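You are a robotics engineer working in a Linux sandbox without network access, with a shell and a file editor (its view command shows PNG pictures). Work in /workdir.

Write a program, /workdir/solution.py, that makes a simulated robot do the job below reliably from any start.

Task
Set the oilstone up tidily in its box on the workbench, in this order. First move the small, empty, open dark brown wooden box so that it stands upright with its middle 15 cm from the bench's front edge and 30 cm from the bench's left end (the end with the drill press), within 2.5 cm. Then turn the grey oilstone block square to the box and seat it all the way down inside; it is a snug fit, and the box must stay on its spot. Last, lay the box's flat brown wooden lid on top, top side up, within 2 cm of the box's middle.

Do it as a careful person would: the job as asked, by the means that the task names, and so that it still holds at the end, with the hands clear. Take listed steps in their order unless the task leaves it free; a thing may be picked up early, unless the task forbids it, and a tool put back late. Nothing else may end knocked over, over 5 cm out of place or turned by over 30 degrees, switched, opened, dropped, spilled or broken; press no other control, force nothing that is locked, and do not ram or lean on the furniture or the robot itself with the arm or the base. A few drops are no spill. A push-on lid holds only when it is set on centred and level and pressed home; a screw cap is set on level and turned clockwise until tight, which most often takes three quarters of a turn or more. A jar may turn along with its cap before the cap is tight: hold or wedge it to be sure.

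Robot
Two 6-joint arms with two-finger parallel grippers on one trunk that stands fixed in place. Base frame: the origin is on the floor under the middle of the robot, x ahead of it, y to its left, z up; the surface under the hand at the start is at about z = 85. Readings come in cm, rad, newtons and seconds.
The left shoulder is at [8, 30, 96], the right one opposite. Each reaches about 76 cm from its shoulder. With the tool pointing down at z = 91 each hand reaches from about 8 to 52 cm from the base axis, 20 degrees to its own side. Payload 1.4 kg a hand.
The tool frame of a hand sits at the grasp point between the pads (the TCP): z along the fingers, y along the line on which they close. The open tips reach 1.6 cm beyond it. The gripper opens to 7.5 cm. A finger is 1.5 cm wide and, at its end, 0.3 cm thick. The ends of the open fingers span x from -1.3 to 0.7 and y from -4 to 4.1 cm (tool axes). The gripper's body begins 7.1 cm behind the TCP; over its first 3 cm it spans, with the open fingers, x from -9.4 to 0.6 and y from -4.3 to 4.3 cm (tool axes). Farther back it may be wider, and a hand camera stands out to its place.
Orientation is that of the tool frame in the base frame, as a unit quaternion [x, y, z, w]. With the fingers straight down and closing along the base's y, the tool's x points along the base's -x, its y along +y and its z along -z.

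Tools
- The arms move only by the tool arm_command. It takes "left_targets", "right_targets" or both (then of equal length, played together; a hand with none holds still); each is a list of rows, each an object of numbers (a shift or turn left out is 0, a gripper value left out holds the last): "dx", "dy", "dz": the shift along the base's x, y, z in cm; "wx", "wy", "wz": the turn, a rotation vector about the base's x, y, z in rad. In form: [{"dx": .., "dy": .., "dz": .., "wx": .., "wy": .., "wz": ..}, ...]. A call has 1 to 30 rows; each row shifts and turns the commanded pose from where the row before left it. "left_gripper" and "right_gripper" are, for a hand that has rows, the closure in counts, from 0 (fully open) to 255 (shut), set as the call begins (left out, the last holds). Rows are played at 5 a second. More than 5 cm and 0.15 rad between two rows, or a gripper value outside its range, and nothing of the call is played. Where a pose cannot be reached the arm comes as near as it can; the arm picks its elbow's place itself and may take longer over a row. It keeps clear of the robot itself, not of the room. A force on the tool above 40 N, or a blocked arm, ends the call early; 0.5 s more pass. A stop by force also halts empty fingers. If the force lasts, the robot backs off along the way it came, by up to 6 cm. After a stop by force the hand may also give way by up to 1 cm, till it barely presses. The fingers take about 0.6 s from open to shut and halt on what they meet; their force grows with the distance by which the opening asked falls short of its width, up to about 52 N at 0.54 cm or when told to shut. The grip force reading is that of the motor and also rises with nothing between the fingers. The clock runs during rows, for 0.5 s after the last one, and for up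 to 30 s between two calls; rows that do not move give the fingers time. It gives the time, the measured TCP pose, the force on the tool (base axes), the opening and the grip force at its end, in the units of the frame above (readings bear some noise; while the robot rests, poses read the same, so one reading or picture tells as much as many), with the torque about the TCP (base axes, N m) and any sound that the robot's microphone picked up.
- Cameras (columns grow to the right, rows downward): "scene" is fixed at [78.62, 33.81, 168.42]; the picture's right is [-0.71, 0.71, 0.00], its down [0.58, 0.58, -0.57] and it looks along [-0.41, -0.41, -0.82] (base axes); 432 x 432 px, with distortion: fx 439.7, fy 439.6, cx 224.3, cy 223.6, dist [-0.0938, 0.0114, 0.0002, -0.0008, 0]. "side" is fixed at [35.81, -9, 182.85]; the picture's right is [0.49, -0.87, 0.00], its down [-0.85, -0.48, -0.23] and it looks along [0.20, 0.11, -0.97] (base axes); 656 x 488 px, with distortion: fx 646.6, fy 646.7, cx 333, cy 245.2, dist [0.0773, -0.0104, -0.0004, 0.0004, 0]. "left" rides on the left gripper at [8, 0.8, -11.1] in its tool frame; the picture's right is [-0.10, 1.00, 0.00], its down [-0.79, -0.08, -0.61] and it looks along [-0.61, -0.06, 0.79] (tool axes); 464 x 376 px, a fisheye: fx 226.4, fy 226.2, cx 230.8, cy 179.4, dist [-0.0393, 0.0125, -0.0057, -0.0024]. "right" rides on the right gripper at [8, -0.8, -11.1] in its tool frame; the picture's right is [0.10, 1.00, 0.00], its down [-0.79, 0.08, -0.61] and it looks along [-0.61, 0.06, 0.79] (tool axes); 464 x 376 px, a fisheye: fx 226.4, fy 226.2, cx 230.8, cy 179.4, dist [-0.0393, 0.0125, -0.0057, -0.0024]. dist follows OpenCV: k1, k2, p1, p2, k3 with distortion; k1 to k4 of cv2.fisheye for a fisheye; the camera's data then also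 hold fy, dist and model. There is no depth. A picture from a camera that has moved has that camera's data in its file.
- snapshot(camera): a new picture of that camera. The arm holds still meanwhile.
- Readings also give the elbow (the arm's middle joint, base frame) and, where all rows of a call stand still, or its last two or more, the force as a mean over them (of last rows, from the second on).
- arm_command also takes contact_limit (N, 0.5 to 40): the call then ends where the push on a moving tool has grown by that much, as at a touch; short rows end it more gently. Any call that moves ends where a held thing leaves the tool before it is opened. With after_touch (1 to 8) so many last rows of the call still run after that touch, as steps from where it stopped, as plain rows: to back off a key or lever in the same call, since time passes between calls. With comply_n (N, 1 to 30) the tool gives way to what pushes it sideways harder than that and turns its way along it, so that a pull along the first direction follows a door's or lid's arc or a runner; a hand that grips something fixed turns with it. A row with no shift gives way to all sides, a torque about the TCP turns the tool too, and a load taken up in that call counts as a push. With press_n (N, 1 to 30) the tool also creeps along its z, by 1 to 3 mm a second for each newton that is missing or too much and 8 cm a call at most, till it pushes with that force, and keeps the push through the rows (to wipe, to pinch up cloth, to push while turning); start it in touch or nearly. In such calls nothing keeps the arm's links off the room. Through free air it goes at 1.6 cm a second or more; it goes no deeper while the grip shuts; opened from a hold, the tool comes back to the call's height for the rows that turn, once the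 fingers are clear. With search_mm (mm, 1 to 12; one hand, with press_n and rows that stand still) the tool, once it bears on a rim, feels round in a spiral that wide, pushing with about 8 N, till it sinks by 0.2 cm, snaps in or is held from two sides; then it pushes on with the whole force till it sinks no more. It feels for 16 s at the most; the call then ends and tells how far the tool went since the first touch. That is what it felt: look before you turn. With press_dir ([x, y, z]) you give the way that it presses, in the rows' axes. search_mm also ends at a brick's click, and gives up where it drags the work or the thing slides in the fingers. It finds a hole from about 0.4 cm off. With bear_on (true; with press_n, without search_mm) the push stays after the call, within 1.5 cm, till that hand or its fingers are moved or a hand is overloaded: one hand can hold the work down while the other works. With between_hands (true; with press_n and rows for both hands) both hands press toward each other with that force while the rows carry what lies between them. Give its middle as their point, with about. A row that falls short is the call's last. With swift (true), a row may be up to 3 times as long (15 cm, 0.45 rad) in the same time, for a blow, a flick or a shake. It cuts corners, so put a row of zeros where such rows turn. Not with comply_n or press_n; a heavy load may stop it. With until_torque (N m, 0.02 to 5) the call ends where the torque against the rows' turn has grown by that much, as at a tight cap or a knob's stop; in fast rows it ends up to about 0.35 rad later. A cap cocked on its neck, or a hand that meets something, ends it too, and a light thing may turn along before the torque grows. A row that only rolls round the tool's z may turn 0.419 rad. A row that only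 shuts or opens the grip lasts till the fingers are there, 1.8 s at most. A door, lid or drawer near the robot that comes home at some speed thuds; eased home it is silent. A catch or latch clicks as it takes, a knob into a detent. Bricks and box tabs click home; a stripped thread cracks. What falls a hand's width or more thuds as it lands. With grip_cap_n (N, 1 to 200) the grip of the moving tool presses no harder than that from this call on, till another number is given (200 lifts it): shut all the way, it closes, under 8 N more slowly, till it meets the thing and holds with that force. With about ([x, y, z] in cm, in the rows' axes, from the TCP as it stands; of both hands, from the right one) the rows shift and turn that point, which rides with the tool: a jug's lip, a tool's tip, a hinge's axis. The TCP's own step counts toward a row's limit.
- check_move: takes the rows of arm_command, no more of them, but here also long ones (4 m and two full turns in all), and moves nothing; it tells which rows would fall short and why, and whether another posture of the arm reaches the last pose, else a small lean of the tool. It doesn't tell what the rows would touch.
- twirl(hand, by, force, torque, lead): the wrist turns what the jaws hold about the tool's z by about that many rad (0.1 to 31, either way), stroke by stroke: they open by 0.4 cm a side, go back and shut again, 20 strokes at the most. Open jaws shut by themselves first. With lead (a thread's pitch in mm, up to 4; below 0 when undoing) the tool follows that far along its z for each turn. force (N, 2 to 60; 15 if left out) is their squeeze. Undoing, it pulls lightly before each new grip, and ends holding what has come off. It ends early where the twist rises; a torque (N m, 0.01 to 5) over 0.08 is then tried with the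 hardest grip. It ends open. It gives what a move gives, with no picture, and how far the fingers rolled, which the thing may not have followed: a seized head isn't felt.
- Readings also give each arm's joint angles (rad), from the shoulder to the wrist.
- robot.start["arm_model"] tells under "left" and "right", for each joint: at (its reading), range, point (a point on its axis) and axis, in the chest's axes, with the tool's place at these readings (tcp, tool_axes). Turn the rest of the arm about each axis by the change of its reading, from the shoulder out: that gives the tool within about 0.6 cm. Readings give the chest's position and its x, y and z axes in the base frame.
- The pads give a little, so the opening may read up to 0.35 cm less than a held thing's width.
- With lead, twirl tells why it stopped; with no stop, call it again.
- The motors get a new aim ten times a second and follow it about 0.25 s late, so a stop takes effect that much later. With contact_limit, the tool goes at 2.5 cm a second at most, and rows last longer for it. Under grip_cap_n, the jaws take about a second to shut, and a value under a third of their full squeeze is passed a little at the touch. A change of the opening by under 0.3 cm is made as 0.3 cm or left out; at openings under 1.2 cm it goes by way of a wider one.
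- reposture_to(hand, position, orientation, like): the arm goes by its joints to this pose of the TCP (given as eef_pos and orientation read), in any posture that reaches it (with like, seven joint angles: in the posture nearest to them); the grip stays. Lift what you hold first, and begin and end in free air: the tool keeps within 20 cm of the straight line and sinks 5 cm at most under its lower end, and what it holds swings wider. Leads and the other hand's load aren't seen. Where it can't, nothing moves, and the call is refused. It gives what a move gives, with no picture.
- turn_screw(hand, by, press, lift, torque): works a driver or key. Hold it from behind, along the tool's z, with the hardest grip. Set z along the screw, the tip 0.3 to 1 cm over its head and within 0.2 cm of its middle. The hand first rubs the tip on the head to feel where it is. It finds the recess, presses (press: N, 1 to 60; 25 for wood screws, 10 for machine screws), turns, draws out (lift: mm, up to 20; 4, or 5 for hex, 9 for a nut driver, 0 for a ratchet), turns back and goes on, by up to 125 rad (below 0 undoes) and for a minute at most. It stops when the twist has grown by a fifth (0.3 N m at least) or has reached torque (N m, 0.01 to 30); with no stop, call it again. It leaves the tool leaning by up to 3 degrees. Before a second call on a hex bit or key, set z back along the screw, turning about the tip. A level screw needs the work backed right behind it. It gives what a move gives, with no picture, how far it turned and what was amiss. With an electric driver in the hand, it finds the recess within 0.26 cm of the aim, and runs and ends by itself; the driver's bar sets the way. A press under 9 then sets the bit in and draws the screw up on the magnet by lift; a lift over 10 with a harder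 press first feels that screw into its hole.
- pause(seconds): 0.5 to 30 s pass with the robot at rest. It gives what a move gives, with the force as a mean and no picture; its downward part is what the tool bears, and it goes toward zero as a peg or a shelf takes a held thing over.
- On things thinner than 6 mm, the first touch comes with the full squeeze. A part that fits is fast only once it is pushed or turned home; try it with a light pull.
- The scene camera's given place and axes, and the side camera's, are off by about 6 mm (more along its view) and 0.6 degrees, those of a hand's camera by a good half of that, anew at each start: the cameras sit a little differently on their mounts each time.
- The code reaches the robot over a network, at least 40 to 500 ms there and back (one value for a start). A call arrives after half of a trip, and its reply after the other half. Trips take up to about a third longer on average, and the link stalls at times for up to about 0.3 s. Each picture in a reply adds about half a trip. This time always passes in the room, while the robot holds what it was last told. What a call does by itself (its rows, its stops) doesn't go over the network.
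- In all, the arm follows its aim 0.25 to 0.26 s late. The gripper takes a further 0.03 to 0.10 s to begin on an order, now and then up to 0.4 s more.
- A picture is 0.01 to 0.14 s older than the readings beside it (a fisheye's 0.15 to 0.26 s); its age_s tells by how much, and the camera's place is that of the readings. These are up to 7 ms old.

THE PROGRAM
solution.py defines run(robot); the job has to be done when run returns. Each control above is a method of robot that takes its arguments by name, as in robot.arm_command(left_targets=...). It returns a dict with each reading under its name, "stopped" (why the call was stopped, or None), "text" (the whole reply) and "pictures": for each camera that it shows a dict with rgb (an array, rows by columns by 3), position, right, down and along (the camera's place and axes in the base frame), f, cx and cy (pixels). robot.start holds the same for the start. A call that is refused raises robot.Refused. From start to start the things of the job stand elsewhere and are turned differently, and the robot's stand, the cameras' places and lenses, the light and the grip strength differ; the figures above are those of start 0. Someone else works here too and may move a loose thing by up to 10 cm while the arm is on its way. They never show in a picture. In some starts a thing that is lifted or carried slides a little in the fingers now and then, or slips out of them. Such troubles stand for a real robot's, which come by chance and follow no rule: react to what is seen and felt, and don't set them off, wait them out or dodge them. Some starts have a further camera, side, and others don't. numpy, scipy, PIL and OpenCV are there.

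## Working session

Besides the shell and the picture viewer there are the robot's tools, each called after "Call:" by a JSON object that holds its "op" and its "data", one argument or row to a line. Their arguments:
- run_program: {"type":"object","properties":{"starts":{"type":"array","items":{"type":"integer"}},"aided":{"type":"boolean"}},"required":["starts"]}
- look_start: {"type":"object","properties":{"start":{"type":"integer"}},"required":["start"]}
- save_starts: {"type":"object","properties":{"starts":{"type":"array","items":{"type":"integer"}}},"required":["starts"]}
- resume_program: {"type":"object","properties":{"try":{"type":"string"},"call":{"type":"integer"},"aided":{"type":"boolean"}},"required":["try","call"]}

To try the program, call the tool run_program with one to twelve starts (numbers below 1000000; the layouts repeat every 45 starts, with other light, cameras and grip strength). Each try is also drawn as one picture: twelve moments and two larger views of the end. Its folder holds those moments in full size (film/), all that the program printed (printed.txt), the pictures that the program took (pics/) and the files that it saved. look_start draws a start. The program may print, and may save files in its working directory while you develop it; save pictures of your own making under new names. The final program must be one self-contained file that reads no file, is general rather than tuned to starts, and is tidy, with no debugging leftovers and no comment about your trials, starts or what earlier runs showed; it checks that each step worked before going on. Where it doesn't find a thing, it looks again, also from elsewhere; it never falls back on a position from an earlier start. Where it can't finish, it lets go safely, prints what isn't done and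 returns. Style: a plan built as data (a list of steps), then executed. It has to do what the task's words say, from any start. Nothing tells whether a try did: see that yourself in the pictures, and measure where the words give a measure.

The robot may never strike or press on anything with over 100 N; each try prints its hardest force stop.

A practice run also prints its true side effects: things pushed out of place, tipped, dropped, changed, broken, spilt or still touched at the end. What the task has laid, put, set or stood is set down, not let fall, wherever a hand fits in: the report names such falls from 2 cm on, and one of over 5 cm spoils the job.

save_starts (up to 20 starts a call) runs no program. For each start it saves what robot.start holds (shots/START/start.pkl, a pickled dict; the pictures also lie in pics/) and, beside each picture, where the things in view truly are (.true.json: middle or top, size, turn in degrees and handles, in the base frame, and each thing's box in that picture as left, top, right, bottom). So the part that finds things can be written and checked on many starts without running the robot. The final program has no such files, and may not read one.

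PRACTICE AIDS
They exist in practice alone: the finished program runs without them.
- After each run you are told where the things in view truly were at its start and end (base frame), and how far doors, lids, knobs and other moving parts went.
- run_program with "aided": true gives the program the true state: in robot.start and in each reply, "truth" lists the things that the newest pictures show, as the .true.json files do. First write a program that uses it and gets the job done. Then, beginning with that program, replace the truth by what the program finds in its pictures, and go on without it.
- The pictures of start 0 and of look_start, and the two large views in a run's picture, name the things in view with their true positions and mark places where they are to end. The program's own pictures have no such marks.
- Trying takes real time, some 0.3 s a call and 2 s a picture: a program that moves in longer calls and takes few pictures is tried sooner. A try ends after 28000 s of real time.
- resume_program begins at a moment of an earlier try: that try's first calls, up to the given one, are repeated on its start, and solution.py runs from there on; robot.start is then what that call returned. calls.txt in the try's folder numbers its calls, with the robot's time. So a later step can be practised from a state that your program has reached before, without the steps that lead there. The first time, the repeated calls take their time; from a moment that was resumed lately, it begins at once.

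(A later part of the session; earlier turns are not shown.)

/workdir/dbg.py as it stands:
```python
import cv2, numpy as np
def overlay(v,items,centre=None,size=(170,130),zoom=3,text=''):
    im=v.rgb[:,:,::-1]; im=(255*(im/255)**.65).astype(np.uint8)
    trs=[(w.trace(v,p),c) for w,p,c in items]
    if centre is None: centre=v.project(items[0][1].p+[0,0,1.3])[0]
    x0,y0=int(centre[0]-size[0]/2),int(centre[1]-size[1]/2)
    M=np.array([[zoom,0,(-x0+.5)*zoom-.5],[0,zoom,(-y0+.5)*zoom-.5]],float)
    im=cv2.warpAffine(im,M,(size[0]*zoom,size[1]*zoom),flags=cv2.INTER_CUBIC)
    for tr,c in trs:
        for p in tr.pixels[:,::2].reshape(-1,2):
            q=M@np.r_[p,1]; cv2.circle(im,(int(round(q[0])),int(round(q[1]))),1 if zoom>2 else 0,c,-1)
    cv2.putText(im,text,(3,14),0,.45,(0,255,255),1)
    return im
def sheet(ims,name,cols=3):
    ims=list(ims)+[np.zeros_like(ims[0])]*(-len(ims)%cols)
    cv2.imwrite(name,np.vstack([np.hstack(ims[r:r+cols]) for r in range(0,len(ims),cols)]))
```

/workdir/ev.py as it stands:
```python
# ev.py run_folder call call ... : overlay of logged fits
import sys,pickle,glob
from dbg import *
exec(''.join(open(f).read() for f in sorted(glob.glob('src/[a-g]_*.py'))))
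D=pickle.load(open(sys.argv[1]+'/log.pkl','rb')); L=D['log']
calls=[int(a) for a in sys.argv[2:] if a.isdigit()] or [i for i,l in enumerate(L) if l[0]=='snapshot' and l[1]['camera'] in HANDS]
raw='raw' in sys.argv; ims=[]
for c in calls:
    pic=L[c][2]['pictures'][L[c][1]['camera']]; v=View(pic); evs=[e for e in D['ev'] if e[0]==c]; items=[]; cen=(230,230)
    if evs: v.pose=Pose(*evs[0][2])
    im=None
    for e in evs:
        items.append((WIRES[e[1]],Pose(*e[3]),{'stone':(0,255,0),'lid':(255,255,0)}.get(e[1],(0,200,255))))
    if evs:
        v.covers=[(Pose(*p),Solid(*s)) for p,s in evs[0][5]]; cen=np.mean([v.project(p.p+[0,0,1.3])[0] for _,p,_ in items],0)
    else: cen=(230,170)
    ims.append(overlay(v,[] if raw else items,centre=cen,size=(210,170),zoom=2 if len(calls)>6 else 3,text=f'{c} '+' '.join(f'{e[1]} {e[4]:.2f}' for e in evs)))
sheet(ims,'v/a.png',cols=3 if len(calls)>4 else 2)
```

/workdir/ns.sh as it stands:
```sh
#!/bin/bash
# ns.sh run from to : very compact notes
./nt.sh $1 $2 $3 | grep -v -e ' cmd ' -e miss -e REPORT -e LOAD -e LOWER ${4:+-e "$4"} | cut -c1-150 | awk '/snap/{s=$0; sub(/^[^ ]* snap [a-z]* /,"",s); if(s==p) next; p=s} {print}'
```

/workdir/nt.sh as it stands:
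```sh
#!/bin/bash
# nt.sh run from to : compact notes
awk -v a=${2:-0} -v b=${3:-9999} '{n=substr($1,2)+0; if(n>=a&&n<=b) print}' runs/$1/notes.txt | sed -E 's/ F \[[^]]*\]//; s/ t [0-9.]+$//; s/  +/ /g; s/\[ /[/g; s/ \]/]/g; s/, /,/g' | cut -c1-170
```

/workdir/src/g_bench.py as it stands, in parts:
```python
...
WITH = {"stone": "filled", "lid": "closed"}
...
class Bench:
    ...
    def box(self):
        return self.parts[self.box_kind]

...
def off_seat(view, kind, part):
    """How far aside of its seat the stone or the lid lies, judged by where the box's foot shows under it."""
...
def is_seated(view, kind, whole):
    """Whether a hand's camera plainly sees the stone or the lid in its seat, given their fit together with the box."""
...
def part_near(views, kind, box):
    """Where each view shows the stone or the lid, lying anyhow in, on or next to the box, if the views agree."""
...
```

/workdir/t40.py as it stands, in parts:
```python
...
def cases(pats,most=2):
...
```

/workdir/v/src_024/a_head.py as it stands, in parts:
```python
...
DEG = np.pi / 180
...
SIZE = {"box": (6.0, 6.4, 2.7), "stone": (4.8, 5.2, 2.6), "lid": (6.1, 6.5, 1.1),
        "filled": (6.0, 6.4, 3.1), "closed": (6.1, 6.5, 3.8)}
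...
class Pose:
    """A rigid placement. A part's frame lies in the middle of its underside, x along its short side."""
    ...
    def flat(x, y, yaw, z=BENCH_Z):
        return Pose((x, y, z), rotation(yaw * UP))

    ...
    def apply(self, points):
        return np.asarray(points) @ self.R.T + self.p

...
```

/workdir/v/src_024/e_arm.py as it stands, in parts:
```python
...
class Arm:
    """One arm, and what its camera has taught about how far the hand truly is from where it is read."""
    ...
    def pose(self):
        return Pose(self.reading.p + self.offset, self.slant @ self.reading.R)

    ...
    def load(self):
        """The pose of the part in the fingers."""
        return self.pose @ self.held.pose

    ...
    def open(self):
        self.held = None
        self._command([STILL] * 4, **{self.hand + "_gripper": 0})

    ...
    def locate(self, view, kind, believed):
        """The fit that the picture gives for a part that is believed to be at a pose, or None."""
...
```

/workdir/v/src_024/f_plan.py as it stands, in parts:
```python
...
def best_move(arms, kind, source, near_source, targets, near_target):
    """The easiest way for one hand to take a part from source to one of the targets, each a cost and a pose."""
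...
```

```bash
cd /workdir && export OMP_NUM_THREADS=1
(timeout 570 python3 t39.py 'runs/011_*' 'runs/023_*' > v/o1.txt 2>&1 &) ; timeout 570 python3 t39.py 'runs/012_*'  > v/o2.txt 2>&1; sleep 20
cat > t41.py <<'EOF'
from t40 import *
for d,c,views,t,b in cases(sys.argv[1:],1):
    k=c['kind']; box=Pose(*c['box']); rel=np.array(t['centre'])-np.r_[b['centre'][:2],0]
    if np.hypot(*rel[:2])>4: continue
    s=f"{d[5:]} {c['views'][0]['i']} {k} true {rel} t{t.get('tilt')} | "
    tr=part_near(views,k,box); ws=[]
    for v,o in zip(views,c['views']):
        a=Arm.__new__(Arm); a.doubt=2.0; a.reading=Pose(*o['tool']); a.offset=np.zeros(3); a.slant=np.eye(3)
        w=a.locate(v,WITH[k],box); ws.append('--' if w is None else f'{w.score:.2f}{"S" if is_seated(v,k,w) else ""}')
    s+='whole '+' '.join(ws)+' free '+' '.join(f'{f.score:.2f}' for f in tr)+f" {tr[0].pose.apply([0,0,SIZE[k][2]/2])-np.r_[box.xy,0]}l{tr[0].pose.lean/DEG:.0f}"
    if k=='lid': s+=f' off {np.array([off_seat(v,k,f.pose) for v,f in zip(views,tr)])}'
    print(s,flush=True)
EOF
(python3 t41.py 'runs/01*'  > v/o1.txt 2>&1 &); python3 t41.py 'runs/02*' > v/o2.txt 2>&1; sleep 15; cat v/o1.txt v/o2.txt | sort -k3,3 -s | cut -c1-150
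```

```text
011_start11 104 lid true [-0.1  0.3 88.5] t5 | whole 0.61S free 0.63 [-1.  -0.3 88.7]l4 off [0.2]
011_start15 103 lid true [ 0.3  0.3 88.5] t5 | whole 0.65S free 0.68 [-1.  -0.7 89.4]l8 off [0.4]
011_start17 101 lid true [ 0.  -0.2 88.2] t0 | whole 0.58S free 0.64 [-1.8  0.3 89.1]l8 off [0.8]
011_start24 129 lid true [ 0.3  0.4 88.5] t5 | whole 0.65S free 0.72 [ 0.1  0.3 88.9]l5 off [0.2]
011_start4 189 lid true [ 0.2  0.6 88.7] t6 | whole 0.62S free 0.62 [ 2.4  1.  84.3]l23 off [inf]
011_start9 104 lid true [ 0.2  0.4 88.5] t5 | whole 0.62S free 0.69 [-0.2 -0.  89.1]l10 off [0.3]
012_start0 109 lid true [ 0.1  0.  88.2] t0 | whole 0.75S free 0.76 [ 0.   0.  88.5]l1 off [0.2]
012_start1 165 lid true [ 0.2  0.2 88.5] t4 | whole 0.68S free 0.74 [ 0.1 -0.2 88.6]l4 off [0.3]
012_start2 113 lid true [ 0.1  0.  88.2] t0 | whole 0.68S free 0.67 [ 0.2  0.1 88.3]l2 off [0.1]
012_start3 153 lid true [ 0.2  0.1 88.5] t5 | whole 0.59S free 0.64 [ 0.5 -0.1 88.3]l9 off [0.7]
012_start5 106 lid true [-0.1  0.6 88.7] t6 | whole 0.57S free 0.67 [ 1.9  1.6 85.6]l26 off [inf]
012_start6 97 lid true [ 0.2  0.1 88.5] t4 | whole 0.64S free 0.65 [ 1.6  1.3 88. ]l6 off [1.6]
012_start7 100 lid true [ 0.1 -0.1 88.2] t0 | whole 0.68S free 0.60 [ 0.2  0.  88.2]l2 off [0.2]
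012_start8 107 lid true [ 0.1  0.1 88.2] t0 | whole 0.78S free 0.74 [-0.8 -1.  88.3]l9 off [0.9]
023_start10 102 lid true [-0.5  0.6 88.6] t6 | whole 0.61S free 0.60 [-1.1  0.1 87.6]l39 off [inf]
023_start12 96 lid true [ 0.2 -0.3 88.5] t5 | whole 0.56S free 0.61 [-0.7 -1.1 88.2]l53 off [inf]
023_start14 176 lid true [-1.2  0.4 88.6] t7 | whole 0.52 free 0.57 [-0.2 -0.4 88. ]l5 off [3.3]
023_start16 167 lid true [ 0.   0.  88.2] t0 | whole 0.73S free 0.71 [ 0.7  0.6 90.4]l6 off [0.2]
024_start13 155 lid true [ 0.  -0.1 88.7] t180 | whole 0.78S free 0.75 [ 0.1  0.2 88.4]l1 off [0.2]
024_start16 167 lid true [-1.5  0.3 88.5] t12 | whole 0.52 free 0.60 [-1.6  2.  92.5]l31 off [inf]
024_start19 219 lid true [-1.2 -1.6 88.5] t13 | whole -- 0.49 -- free 0.68 0.61 0.70 [-1.4 -1.6 88.4]l12 off [1.9 1.5 inf]
024_start21 335 lid true [ 2.  -0.8 88.6] t8 | whole 0.53 free 0.75 [ 2.  -0.7 88.5]l8 off [2.1]
011_start11 71 stone true [-0.1  0.1 86.8] t0 | whole 0.69S free 0.58 [-1.   1.8 94.5]l32
011_start15 67 stone true [ 0.  -0.1 86.8] t0 | whole 0.78S free 0.67 [-0.5 -0.7 87.8]l39
011_start17 69 stone true [-0.1 -0.1 86.8] t0 | whole 0.73S free 0.67 [-1.7  1.3 88.4]l2
011_start24 94 stone true [ 0.   0.1 86.8] t0 | whole 0.73S free 0.66 [-3.2 -2.2 88.9]l9
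011_start4 156 stone true [-0.1  0.  86.8] t0 | whole 0.76S free 0.63 [-1.8  0.4 88.2]l2
011_start9 74 stone true [ 0.1  0.  86.8] t0 | whole 0.66S free 0.60 [ 0.8  0.8 87.2]l30
012_start0 69 stone true [ 0.   0.  86.8] t0 | whole 0.76S free 0.73 [ 0.1 -0.3 87.3]l45
012_start1 106 stone true [ 0.1  0.  86.8] t0 | whole 0.74S free 0.70 [-2.2  0.8 88.1]l2
012_start2 81 stone true [ 0.   0.  86.8] t0 | whole 0.68S free 0.64 [-2.1 -1.8 88.5]l6
012_start3 95 stone true [ 0.1 -0.1 86.8] t0 | whole 0.71S free 0.69 [-2.   1.  88.3]l1
012_start5 69 stone true [-0.1  0.  86.8] t0 | whole 0.80S free 0.61 [ 0.8 -0.6 86.9]l31
012_start6 66 stone true [ 0.  -0.1 86.8] t0 | whole 0.71S free 0.75 [-2.4  1.8 87.8]l3
012_start7 66 stone true [ 0.   0.  86.8] t0 | whole 0.78S free 0.73 [-0.3  0.1 87.7]l42
012_start8 72 stone true [ 0.1  0.  86.8] t0 | whole 0.75S free 0.68 [-0.4 -0.4 87.9]l39
023_start10 72 stone true [ 0.   0.  86.8] t0 | whole 0.82S free 0.70 [ 0.4  0.  87.7]l35
023_start12 62 stone true [-0.1 -0.1 86.8] t0 | whole 0.77S free 0.77 [-0.1 -0.1 84.6]l43
023_start13 67 stone true [ 0.1 -0.2 88.9] t32 | whole 0.55 0.57 -- free 0.64 0.79 0.79 [-0.1  0.2 88.9]l33
023_start14 150 stone true [ 0.  -0.1 86.8] t0 | whole 0.68S free 0.67 [-1.8  1.5 88.2]l0
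023_start16 64 stone true [ 0.   0.  86.8] t0 | whole 0.73S free 0.63 [-0.4  0.5 87.8]l46
023_start18 63 stone true [-0.7  0.5 89. ] t0 | whole 0.47 free 0.68 [-0.6  0.7 88.9]l1
024_start13 68 stone true [ 0.   0.  86.8] t0 | whole 0.76S free 0.69 [ 1.1 -0.4 86.7]l41
024_start16 64 stone true [ 0.2  0.4 88.9] t35 | whole -- -- -- free 0.80 0.76 0.72 [ 0.   0.4 89. ]l35
024_start16 136 stone true [ 0.  -0.1 86.8] t0 | whole 0.72S free 0.67 [-0.4 -0.2 88.1]l35
024_start18 64 stone true [ 0.7  0.2 88. ] t36 | whole -- 0.55 -- free 0.65 0.69 0.66 [ 1.5  0.3 87.8]l40
024_start18 285 stone true [ 0.1 -0.1 86.8] t0 | whole 0.67S free 0.59 [-1.9  1.5 88.2]l2
024_start19 61 stone true [ 0.  -2.5 89. ] t0 | whole 0.54 0.47 0.50 free 0.76 0.66 0.73 [ 0.1 -2.3 89. ]l1
024_start19 190 stone true [-0.1  0.  86.8] t0 | whole 0.77S free 0.67 [-2.1  0.6 88.2]l10
024_start20 68 stone true [ 0.1 -0.1 88.9] t40 | whole 0.52 -- 0.48 free 0.70 0.82 0.81 [ 0.1 -0.1 89. ]l41
024_start21 58 stone true [-0.8  0.8 89. ] t0 | whole 0.53 0.55 0.50 free 0.75 0.77 0.79 [-0.7  1.  89.1]l0
024_start21 126 stone true [-0.8  0.7 89. ] t0 | whole 0.51 0.49 0.48 free 0.59 0.76 0.74 [-2.3  1.1 88.2]l2
024_start21 305 stone true [ 0.  -0.1 86.8] t0 | whole 0.67S free 0.71 [-2.   1.1 88.4]l0
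```

```bash
cd /workdir && grep -e FAULT -e SETBACK -e PICK runs/024_start18/notes.txt | cut -c1-150 | head -34; ./ns.sh 024_start18 300 330 | tail -12; ./nt.sh 024_start18 311 316 | grep cmd
```

```text
[7] PICK box right cost 5.0 tilt 45 twist 34 slack 6.1 -> twist 34 slack 4.7 lost 0.0 [54.97  3.11 85.  ] y0.0 l0.0
[35] PICK stone left cost 4.8 tilt 45 twist 24 slack 10.1 -> twist 26 slack 3.1 lost 0.0 [54.96  3.84 88.39] y178.4 l11.3
[56] FAULT drop stone [-1.21 -0.23  4.81] y-0.1 l10.1
[57] SETBACK the stone has left the fingers
[69] PICK stone left cost 8.5 tilt 60 twist 31 slack 13.7 -> twist 3 slack 13.5 lost 0.4 [46.64 15.22 85.  ] y157.5 l0.0
[71] SETBACK the stone is not where it was
[77] PICK stone right cost 4.4 tilt 59 twist 33 slack 9.0 -> twist 2 slack 6.0 lost 0.8 [52.8  -8.86 85.  ] y-157.5 l0.0
[87] SETBACK the fingers have missed the stone
[98] PICK stone right cost 8.3 tilt 60 twist 33 slack 9.2 -> twist 2 slack 6.0 lost 0.7 [52.8  -8.86 85.  ] y-157.5 l0.0
[101] SETBACK the stone is not where it was
[108] PICK stone left cost 5.5 tilt 59 twist 31 slack 12.6 -> twist 3 slack 13.5 lost 0.0 [46.64 15.22 85.  ] y157.5 l0.0
[110] SETBACK the stone is not where it was
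[120] PICK stone right cost 33.6 tilt 55 twist 31 slack 1.3 -> twist 33 slack 1.4 lost 0.7 [55.5   4.36 88.39] y1.3 l11.3
[123] SETBACK the stone is not where it was
[131] PICK stone right cost 3.5 tilt 60 twist 34 slack 8.4 -> twist 5 slack 11.4 lost 0.7 [46.3  -8.77 85.  ] y-67.5 l0.0
[134] SETBACK the stone is not where it was
[141] PICK stone left cost 17.3 tilt 59 twist 30 slack 13.0 -> twist 3 slack 13.5 lost 0.0 [46.64 15.22 85.  ] y157.5 l0.0
[143] SETBACK the stone is not where it was
[149] PICK stone right cost 11.7 tilt 58 twist 33 slack 8.4 -> twist 5 slack 11.4 lost 0.7 [46.3  -8.77 85.  ] y-157.5 l0.0
[160] SETBACK the fingers have missed the stone
[172] PICK stone right cost 16.8 tilt 59 twist 33 slack 8.4 -> twist 5 slack 11.4 lost 0.1 [46.3  -8.77 85.  ] y-157.5 l0.0
[175] SETBACK the stone is not where it was
[183] PICK stone left cost 27.3 tilt 60 twist 30 slack 13.4 -> twist 3 slack 13.5 lost 0.0 [46.64 15.22 85.  ] y157.5 l0.0
[185] SETBACK the stone is not where it was
[192] PICK stone right cost 24.0 tilt 59 twist 33 slack 8.5 -> twist 5 slack 11.4 lost 0.1 [46.3  -8.77 85.  ] y-157.5 l0.0
[219] PICK stone right cost 7.3 tilt 20 twist 6 slack 9.1 -> twist 34 slack 5.6 lost 0.3 [46.39 -2.77 85.  ] y180.0 l0.0
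[251] PICK stone left cost 6.6 tilt 45 twist 40 slack 10.6 -> twist 29 slack 2.3 lost 0.0 [55.41  3.76 88.39] y-179.2 l11.3
[287] PICK lid right cost 4.3 tilt 40 twist 40 slack 10.0 -> twist 33 slack 2.6 lost 0.3 [54.91  3.26 87.7 ] y1.3 l0.0
[310] FAULT drop lid [0.96 1.29 5.18] y-0.6 l1.0
[311] SETBACK the lid has left the fingers
[315] SETBACK the right hand does not get where it should
[305] snap right box:[54.8,3.2,86.3],2,t0 stone:[54.9,3.1,86.8],-178,t0 lid:[55.4,-4.2,89.3],-179,t1
[305] SIGHT right filled sc 0.72 d [-0.28 -0.59 0.18] rot [0.5 -1.3 -0.6] off [-0.24 0.23 0.27] slant [-1.2 -0.8 0.]
[309] snap right box:[54.8,3.2,86.3],2,t0 stone:[54.9,3.1,86.8],-178,t0 lid:[54.3,3.2,90.0],-179,t1
[309] SIGHT right filled sc 0.73 d [-0.03 -0.03 0.] rot [-0.4 0.2 0.3] off [-0.23 0.22 0.27] slant [-0.8 -1. 0.]
[310] FAULT drop lid [0.96 1.29 5.18] y-0.6 l1.0
[311] SETBACK the lid has left the fingers
[315] SETBACK the right hand does not get where it should
[311] cmd r [0 0 0] [0. 0. 0.] 0 -> [55.52,4.31,91.64] op 7.48 
[312] cmd r [0.32 0.17 0.83] [0.6 -0.6 0.] -> [56.11,4.64,93.52] op 7.48 
[313] cmd r [0. 0. 0.] [0. 0. 0.] 0 -> [56.11,4.65,93.53] op 7.48 
[314] cmd r [-1.81 -0.92 3.] [-0. 0. 0.] -> [56.11,4.65,93.53] op 7.48 
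[315] cmd r [1.41 0.6 -2.85] [-0.3 0.6 0.1] -> [56.34,4.7,91.64] op 7.48 
[316] cmd r [-2.82 -1.96 4.09] [0. 0. 0.] -> [53.74,2.98,94.78] op 7.48 
```

```bash
cd /workdir && python3 - <<'EOF'
import pickle,numpy as np
L=pickle.load(open('runs/024_start18/log.pkl','rb'))['log']
for i in (310,312,314,315,316):
    n,k,r=L[i]; print(i,[[round(v,2) for v in x.values()] for x in k['right_targets']][:4], r['right_eef_pos'], r['right_contact_force'], r['right_joint angles'], r['clock'])
print(L[314][2]['text'][:300])
print(L[0][2]['arm_model']['right']['range'])
EOF
python3 ev.py runs/024_start18 71 81 83 101 110 134
```

```text
310 [[0.07, 0.06, 0.23, 0.0, -0.0, 0.0], [0.07, 0.06, 0.23, 0.0, -0.0, 0.0], [0.61, 0.55, 0.0, 0.0, 0.0, 0.0], [0.61, 0.55, 0.0, 0.0, 0.0, 0.0]] [55.52, 4.32, 91.64] [-2.8, -1.9, -0.3] [0.675, 1.122, 0.0, 0.449, 0.991, 1.965, 0.562] 635.4
312 [[0.16, 0.09, 0.41, 0.0, -0.01, 0.0], [0.16, 0.09, 0.41, 0.0, -0.01, 0.0], [0.16, 0.09, 0.41, 0.0, -0.01, 0.0], [0.16, 0.09, 0.41, 0.0, -0.01, 0.0]] [56.11, 4.64, 93.52] [-2.3, -2.3, 1.8] [0.674, 1.182, 0.0, 0.271, 1.068, 1.965, 0.562] 638.6
314 [[-0.0, 0.07, 0.33, 0.0, -0.01, -0.0], [-0.0, 0.07, 0.33, 0.0, -0.01, -0.0], [-0.45, -0.23, 0.75, -0.0, 0.0, 0.0], [-0.45, -0.23, 0.75, -0.0, 0.0, 0.0]] [56.11, 4.65, 93.53] [-2.3, -1.2, 1.3] [0.674, 1.182, 0.0, 0.269, 1.068, 1.965, 0.562] 640.9
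315 [[0.2, 0.09, -0.41, -0.0, 0.0, 0.0], [0.2, 0.09, -0.41, -0.0, 0.0, 0.0], [0.2, 0.09, -0.41, -0.0, 0.0, 0.0], [0.2, 0.09, -0.41, -0.0, 0.0, 0.0]] [56.34, 4.7, 91.64] [0.0, -0.7, 1.2] [0.672, 1.213, 0.0, 0.276, 1.051, 1.965, 0.562] 642.4
316 [[-0.0, 0.01, 0.01, -0.0, -0.0, -0.0], [-0.0, 0.01, 0.01, -0.0, -0.0, -0.0], [-0.94, -0.65, 1.36, 0.0, 0.0, 0.0], [-0.94, -0.65, 1.36, 0.0, 0.0, 0.0]] [53.74, 2.98, 94.78] [6.0, 5.3, 2.6] [0.677, 0.906, 0.0, 0.74, 0.901, 1.965, 0.564] 644.2
clock: 640.9
left_eef_pos: [21.28, 33.2, 100.78]
left_orientation: [-0.002, 1.0, 0.003, 0.002]
left_contact_force: [2.3, -0.8, 0.9]
left_ft_torque: [-0.02, -0.05, 0.04]
left_opening: 7.46
left_gripper_force: 0.0
left_joint angles: [-0.159, -0.274, 0.0, 1.95, 1.463, 1.576, -0.155]
left_elbow: [0.9, 2
[[-2.58309, 3.01942], [-1.53589, 2.05949], [0.0, 0.0], [0.03491, 3.05433], [-1.53589, 1.53589], [0.03491, 3.10669], [-2.05949, 2.05949]]Traceback (most recent call last):
  File "/workdir/ev.py", line 9, in <module>
    pic=L[c][2]['pictures'][L[c][1]['camera']]; v=View(pic); evs=[e for e in D['ev'] if e[0]==c]; items=[]; cen=(230,230)
                            ~~~~~~~^^^^^^^^^^
KeyError: 'camera'
```

View /workdir/v/a.png

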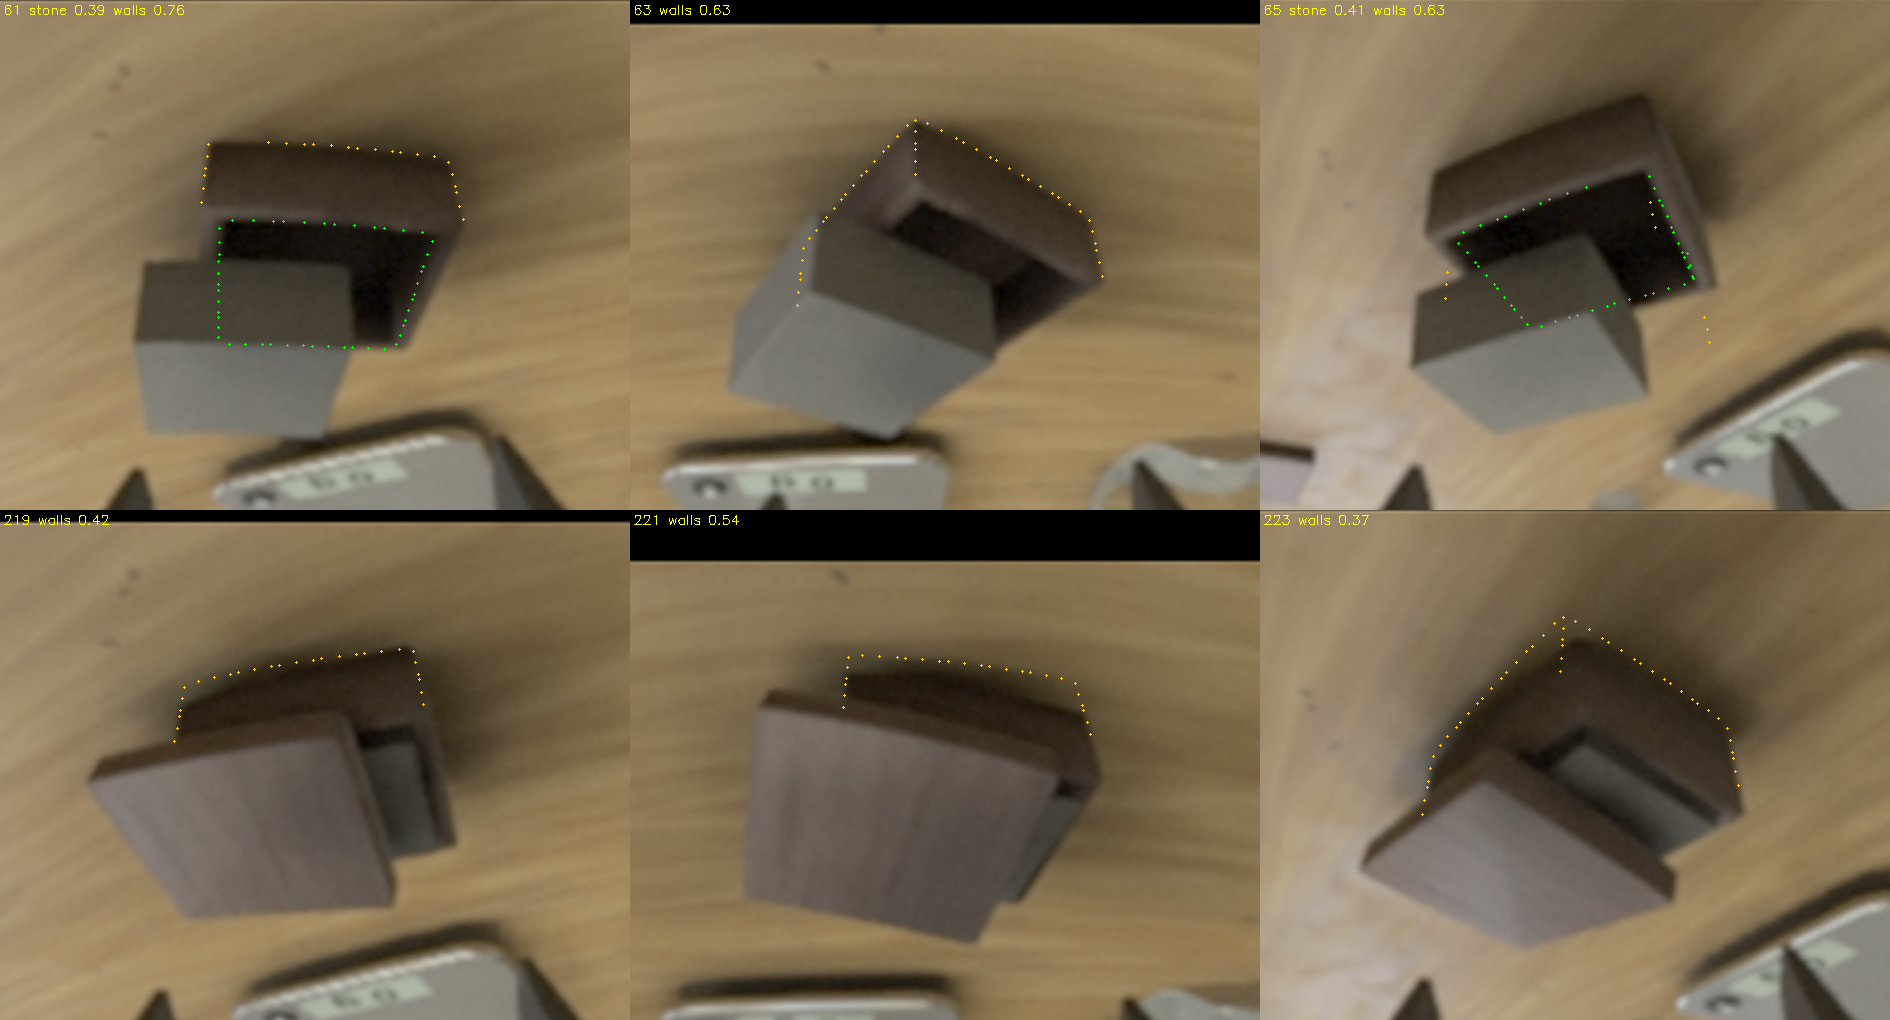

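```bash
cd /workdir && ./ns.sh 024_start18 69 87 | cut -c1-140; python3 ev.py runs/024_start18 $(grep 'SIGHT.* stone' runs/024_start18/notes.txt | sed 's/^\[\([0-9]*\)\].*/\1/' | awk '$1>69' | head -6)
```

```text
[69] snap left box:[55.3,3.9,86.3],2,t0 stone:[56.0,4.1,88.0],-178,t36 lid:[56.6,-38.9,85.5],-150,t0
[69] SIGHT left walls sc 0.63 d [-0.1 -0.17 -0.36] rot [0.3 0.8 2.] off [-0.69 0.56 0.1] slant [0.7 0.5 0.]
[69] NEAR stone [56.13 4.22 87.14] y-178.0 l35.3 mid [55.38 4.17 88.2] ok False cpu 7.4
[69] PICK stone left cost 8.5 tilt 60 twist 31 slack 13.7 -> twist 3 slack 13.5 lost 0.4 [46.64 15.22 85.] y157.5 l0.0
[71] SIGHT left stone sc 0.39 d [-1.32 0.16 2.56] rot [2.4 -2. 6.5] off [-0.69 0.56 0.1] slant [0.7 0.5 0.]
[71] SETBACK the stone is not where it was
[73] SIGHT left walls sc 0.64 d [0.22 0.27 0.16] rot [0.7 0.4 2.7] off [-0.98 0.41 -0.08] slant [-0. 0. 0.]
[75] SEATED stone False whole 0.57 part 0.36 [0.05 -0.14 0.61] y2.0 l1.6 far 0.1 tint [-0.4 -0.65 -0.23] 
[75] SIGHT left walls sc 0.75 d [-0.15 -0.08 0.15] rot [-0.6 -0.4 2.2] off [-0.77 0.39 -0.22] slant [0.6 0.4 0.]
[77] SIGHT left walls sc 0.60 d [0.15 -0.11 -0.78] rot [-1.6 -2.2 1.1] off [-0.47 0.18 0.64] slant [2.1 2.6 0.]
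[77] NEAR stone [56.15 4.21 87.48] y-178.3 l33.7 mid [55.43 4.14 88.56] ok False cpu 7.4
[77] PICK stone right cost 4.4 tilt 59 twist 33 slack 9.0 -> twist 2 slack 6.0 lost 0.8 [52.8 -8.86 85.] y-157.5 l0.0
[80] SIGHT right stone sc 0.67 d [0.77 -0.05 -1.] rot [-1.3 -0.5 -0.6] off [-0.67 -0.29 1.04] slant [1.2 0.4 0.8]
[82] SIGHT right stone sc 0.57 d [0.36 -0.48 0.08] rot [-0. 0.2 -1.5] off [-1.04 0.08 0.95] slant [1.9 0.3 1.3]
[84] SIGHT right stone sc 0.49 d [0.03 -0.05 0.06] rot [0.2 0. 0.9] off [-1.07 0.19 0.89] slant [1.4 0.2 0.9]
```

View /workdir/v/a.png

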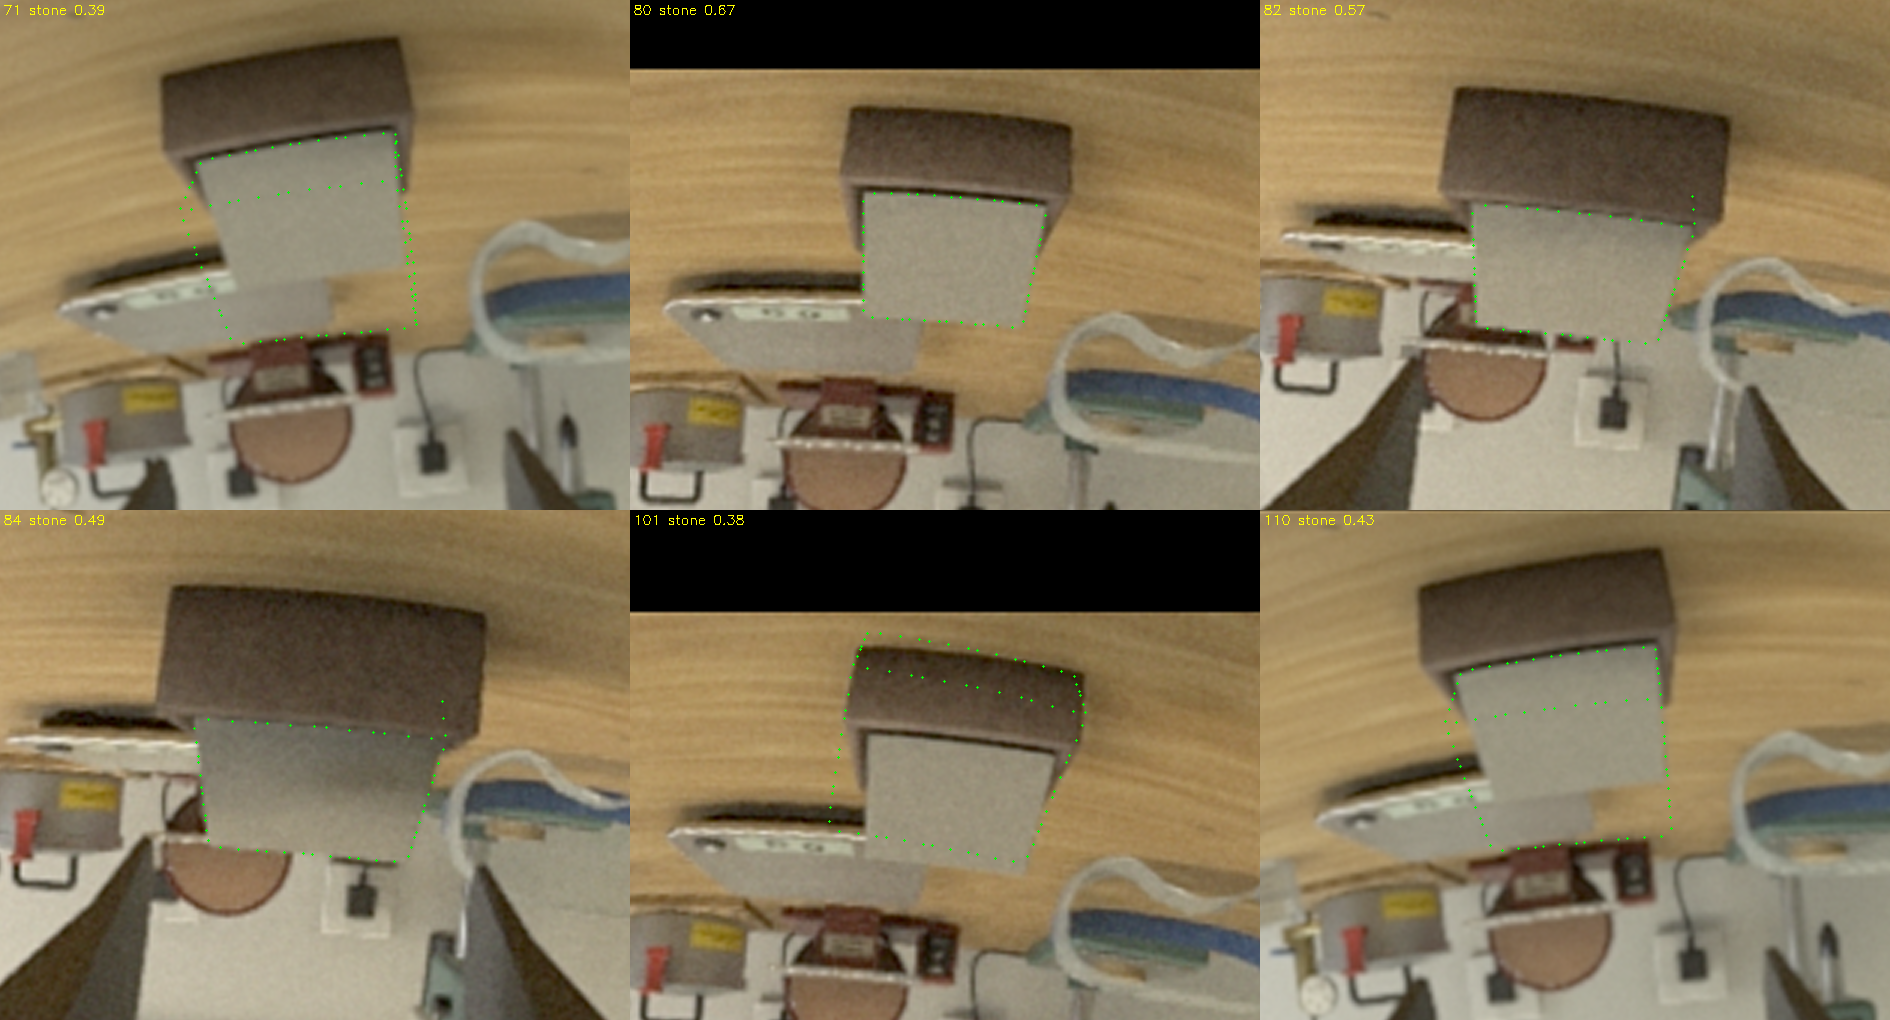

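```bash
cd /workdir && cat > t42.py <<'EOF'
import pickle,glob,sys
exec(''.join(open(f).read() for f in sorted(glob.glob('src/[a-h]_*.py'))))
L=pickle.load(open('runs/024_start18/log.pkl','rb'))['log']
class R: start=L[0][2]
a=Arm(R,'left'); print(a.base,a.length,a.wrist,a.wrist_link,a.shoulder)
for kind in ('box','stone','lid'):
  for r in range(54,74,2):
    p=Pose.flat(a.base[0]+r,a.base[1],0); m=best_move([a],kind,p,[],[(0,Pose.flat(45,a.base[1],0))],[])
    print(kind,r,round(m.cost,1),end='; ')
  print()
EOF
python3 t42.py; grep -h 'SURVEY' runs/01[12]*/notes.txt runs/02*/notes.txt | python3 -c "
import sys,re,numpy as np
d=[]
for l in sys.stdin:
    for k,x,y in re.findall(r'(\w+): \[ *([-\d.]+) +([-\d.]+)',l):
        d.append(round(min(np.hypot(float(x)-8,float(y)-s) for s in (30,-30))))
print(np.unique(d,return_counts=True))"
```

```text
[ 5.99 30.01 91.9 ] 51.62593264135077 [-4.39791399e+00  1.11676536e-03 -1.66259626e+01] 7.401483455821292 [ 2.000025 95.99    ]
box 54 0.6; box 56 0.7; box 58 0.9; box 60 1.2; box 62 1.6; box 64 2.2; box 66 3.4; box 68 6.5; box 70 16.1; box 72 inf; 
stone 54 0.5; stone 56 0.7; stone 58 1.2; stone 60 2.0; stone 62 3.2; stone 64 4.6; stone 66 5.9; stone 68 14.1; stone 70 inf; stone 72 inf; 
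lid 54 0.5; lid 56 0.6; lid 58 0.8; lid 60 1.2; lid 62 1.6; lid 64 2.7; lid 66 5.6; lid 68 10.6; lid 70 inf; lid 72 inf; 
(array([36, 37, 38, 39, 40, 41, 42, 43, 44, 45, 46, 47, 48, 49, 50, 51, 52,
       53, 54, 55, 56, 57, 58, 59, 60, 62, 64, 65, 66, 68, 70, 75, 77]), array([ 3,  4,  1,  1,  7, 15, 14,  6, 12, 16, 20, 12, 18, 17, 33, 38, 28,
       14, 36, 32, 17, 19, 22, 18,  7,  1,  4,  1,  1,  8,  1,  1,  4]))
```

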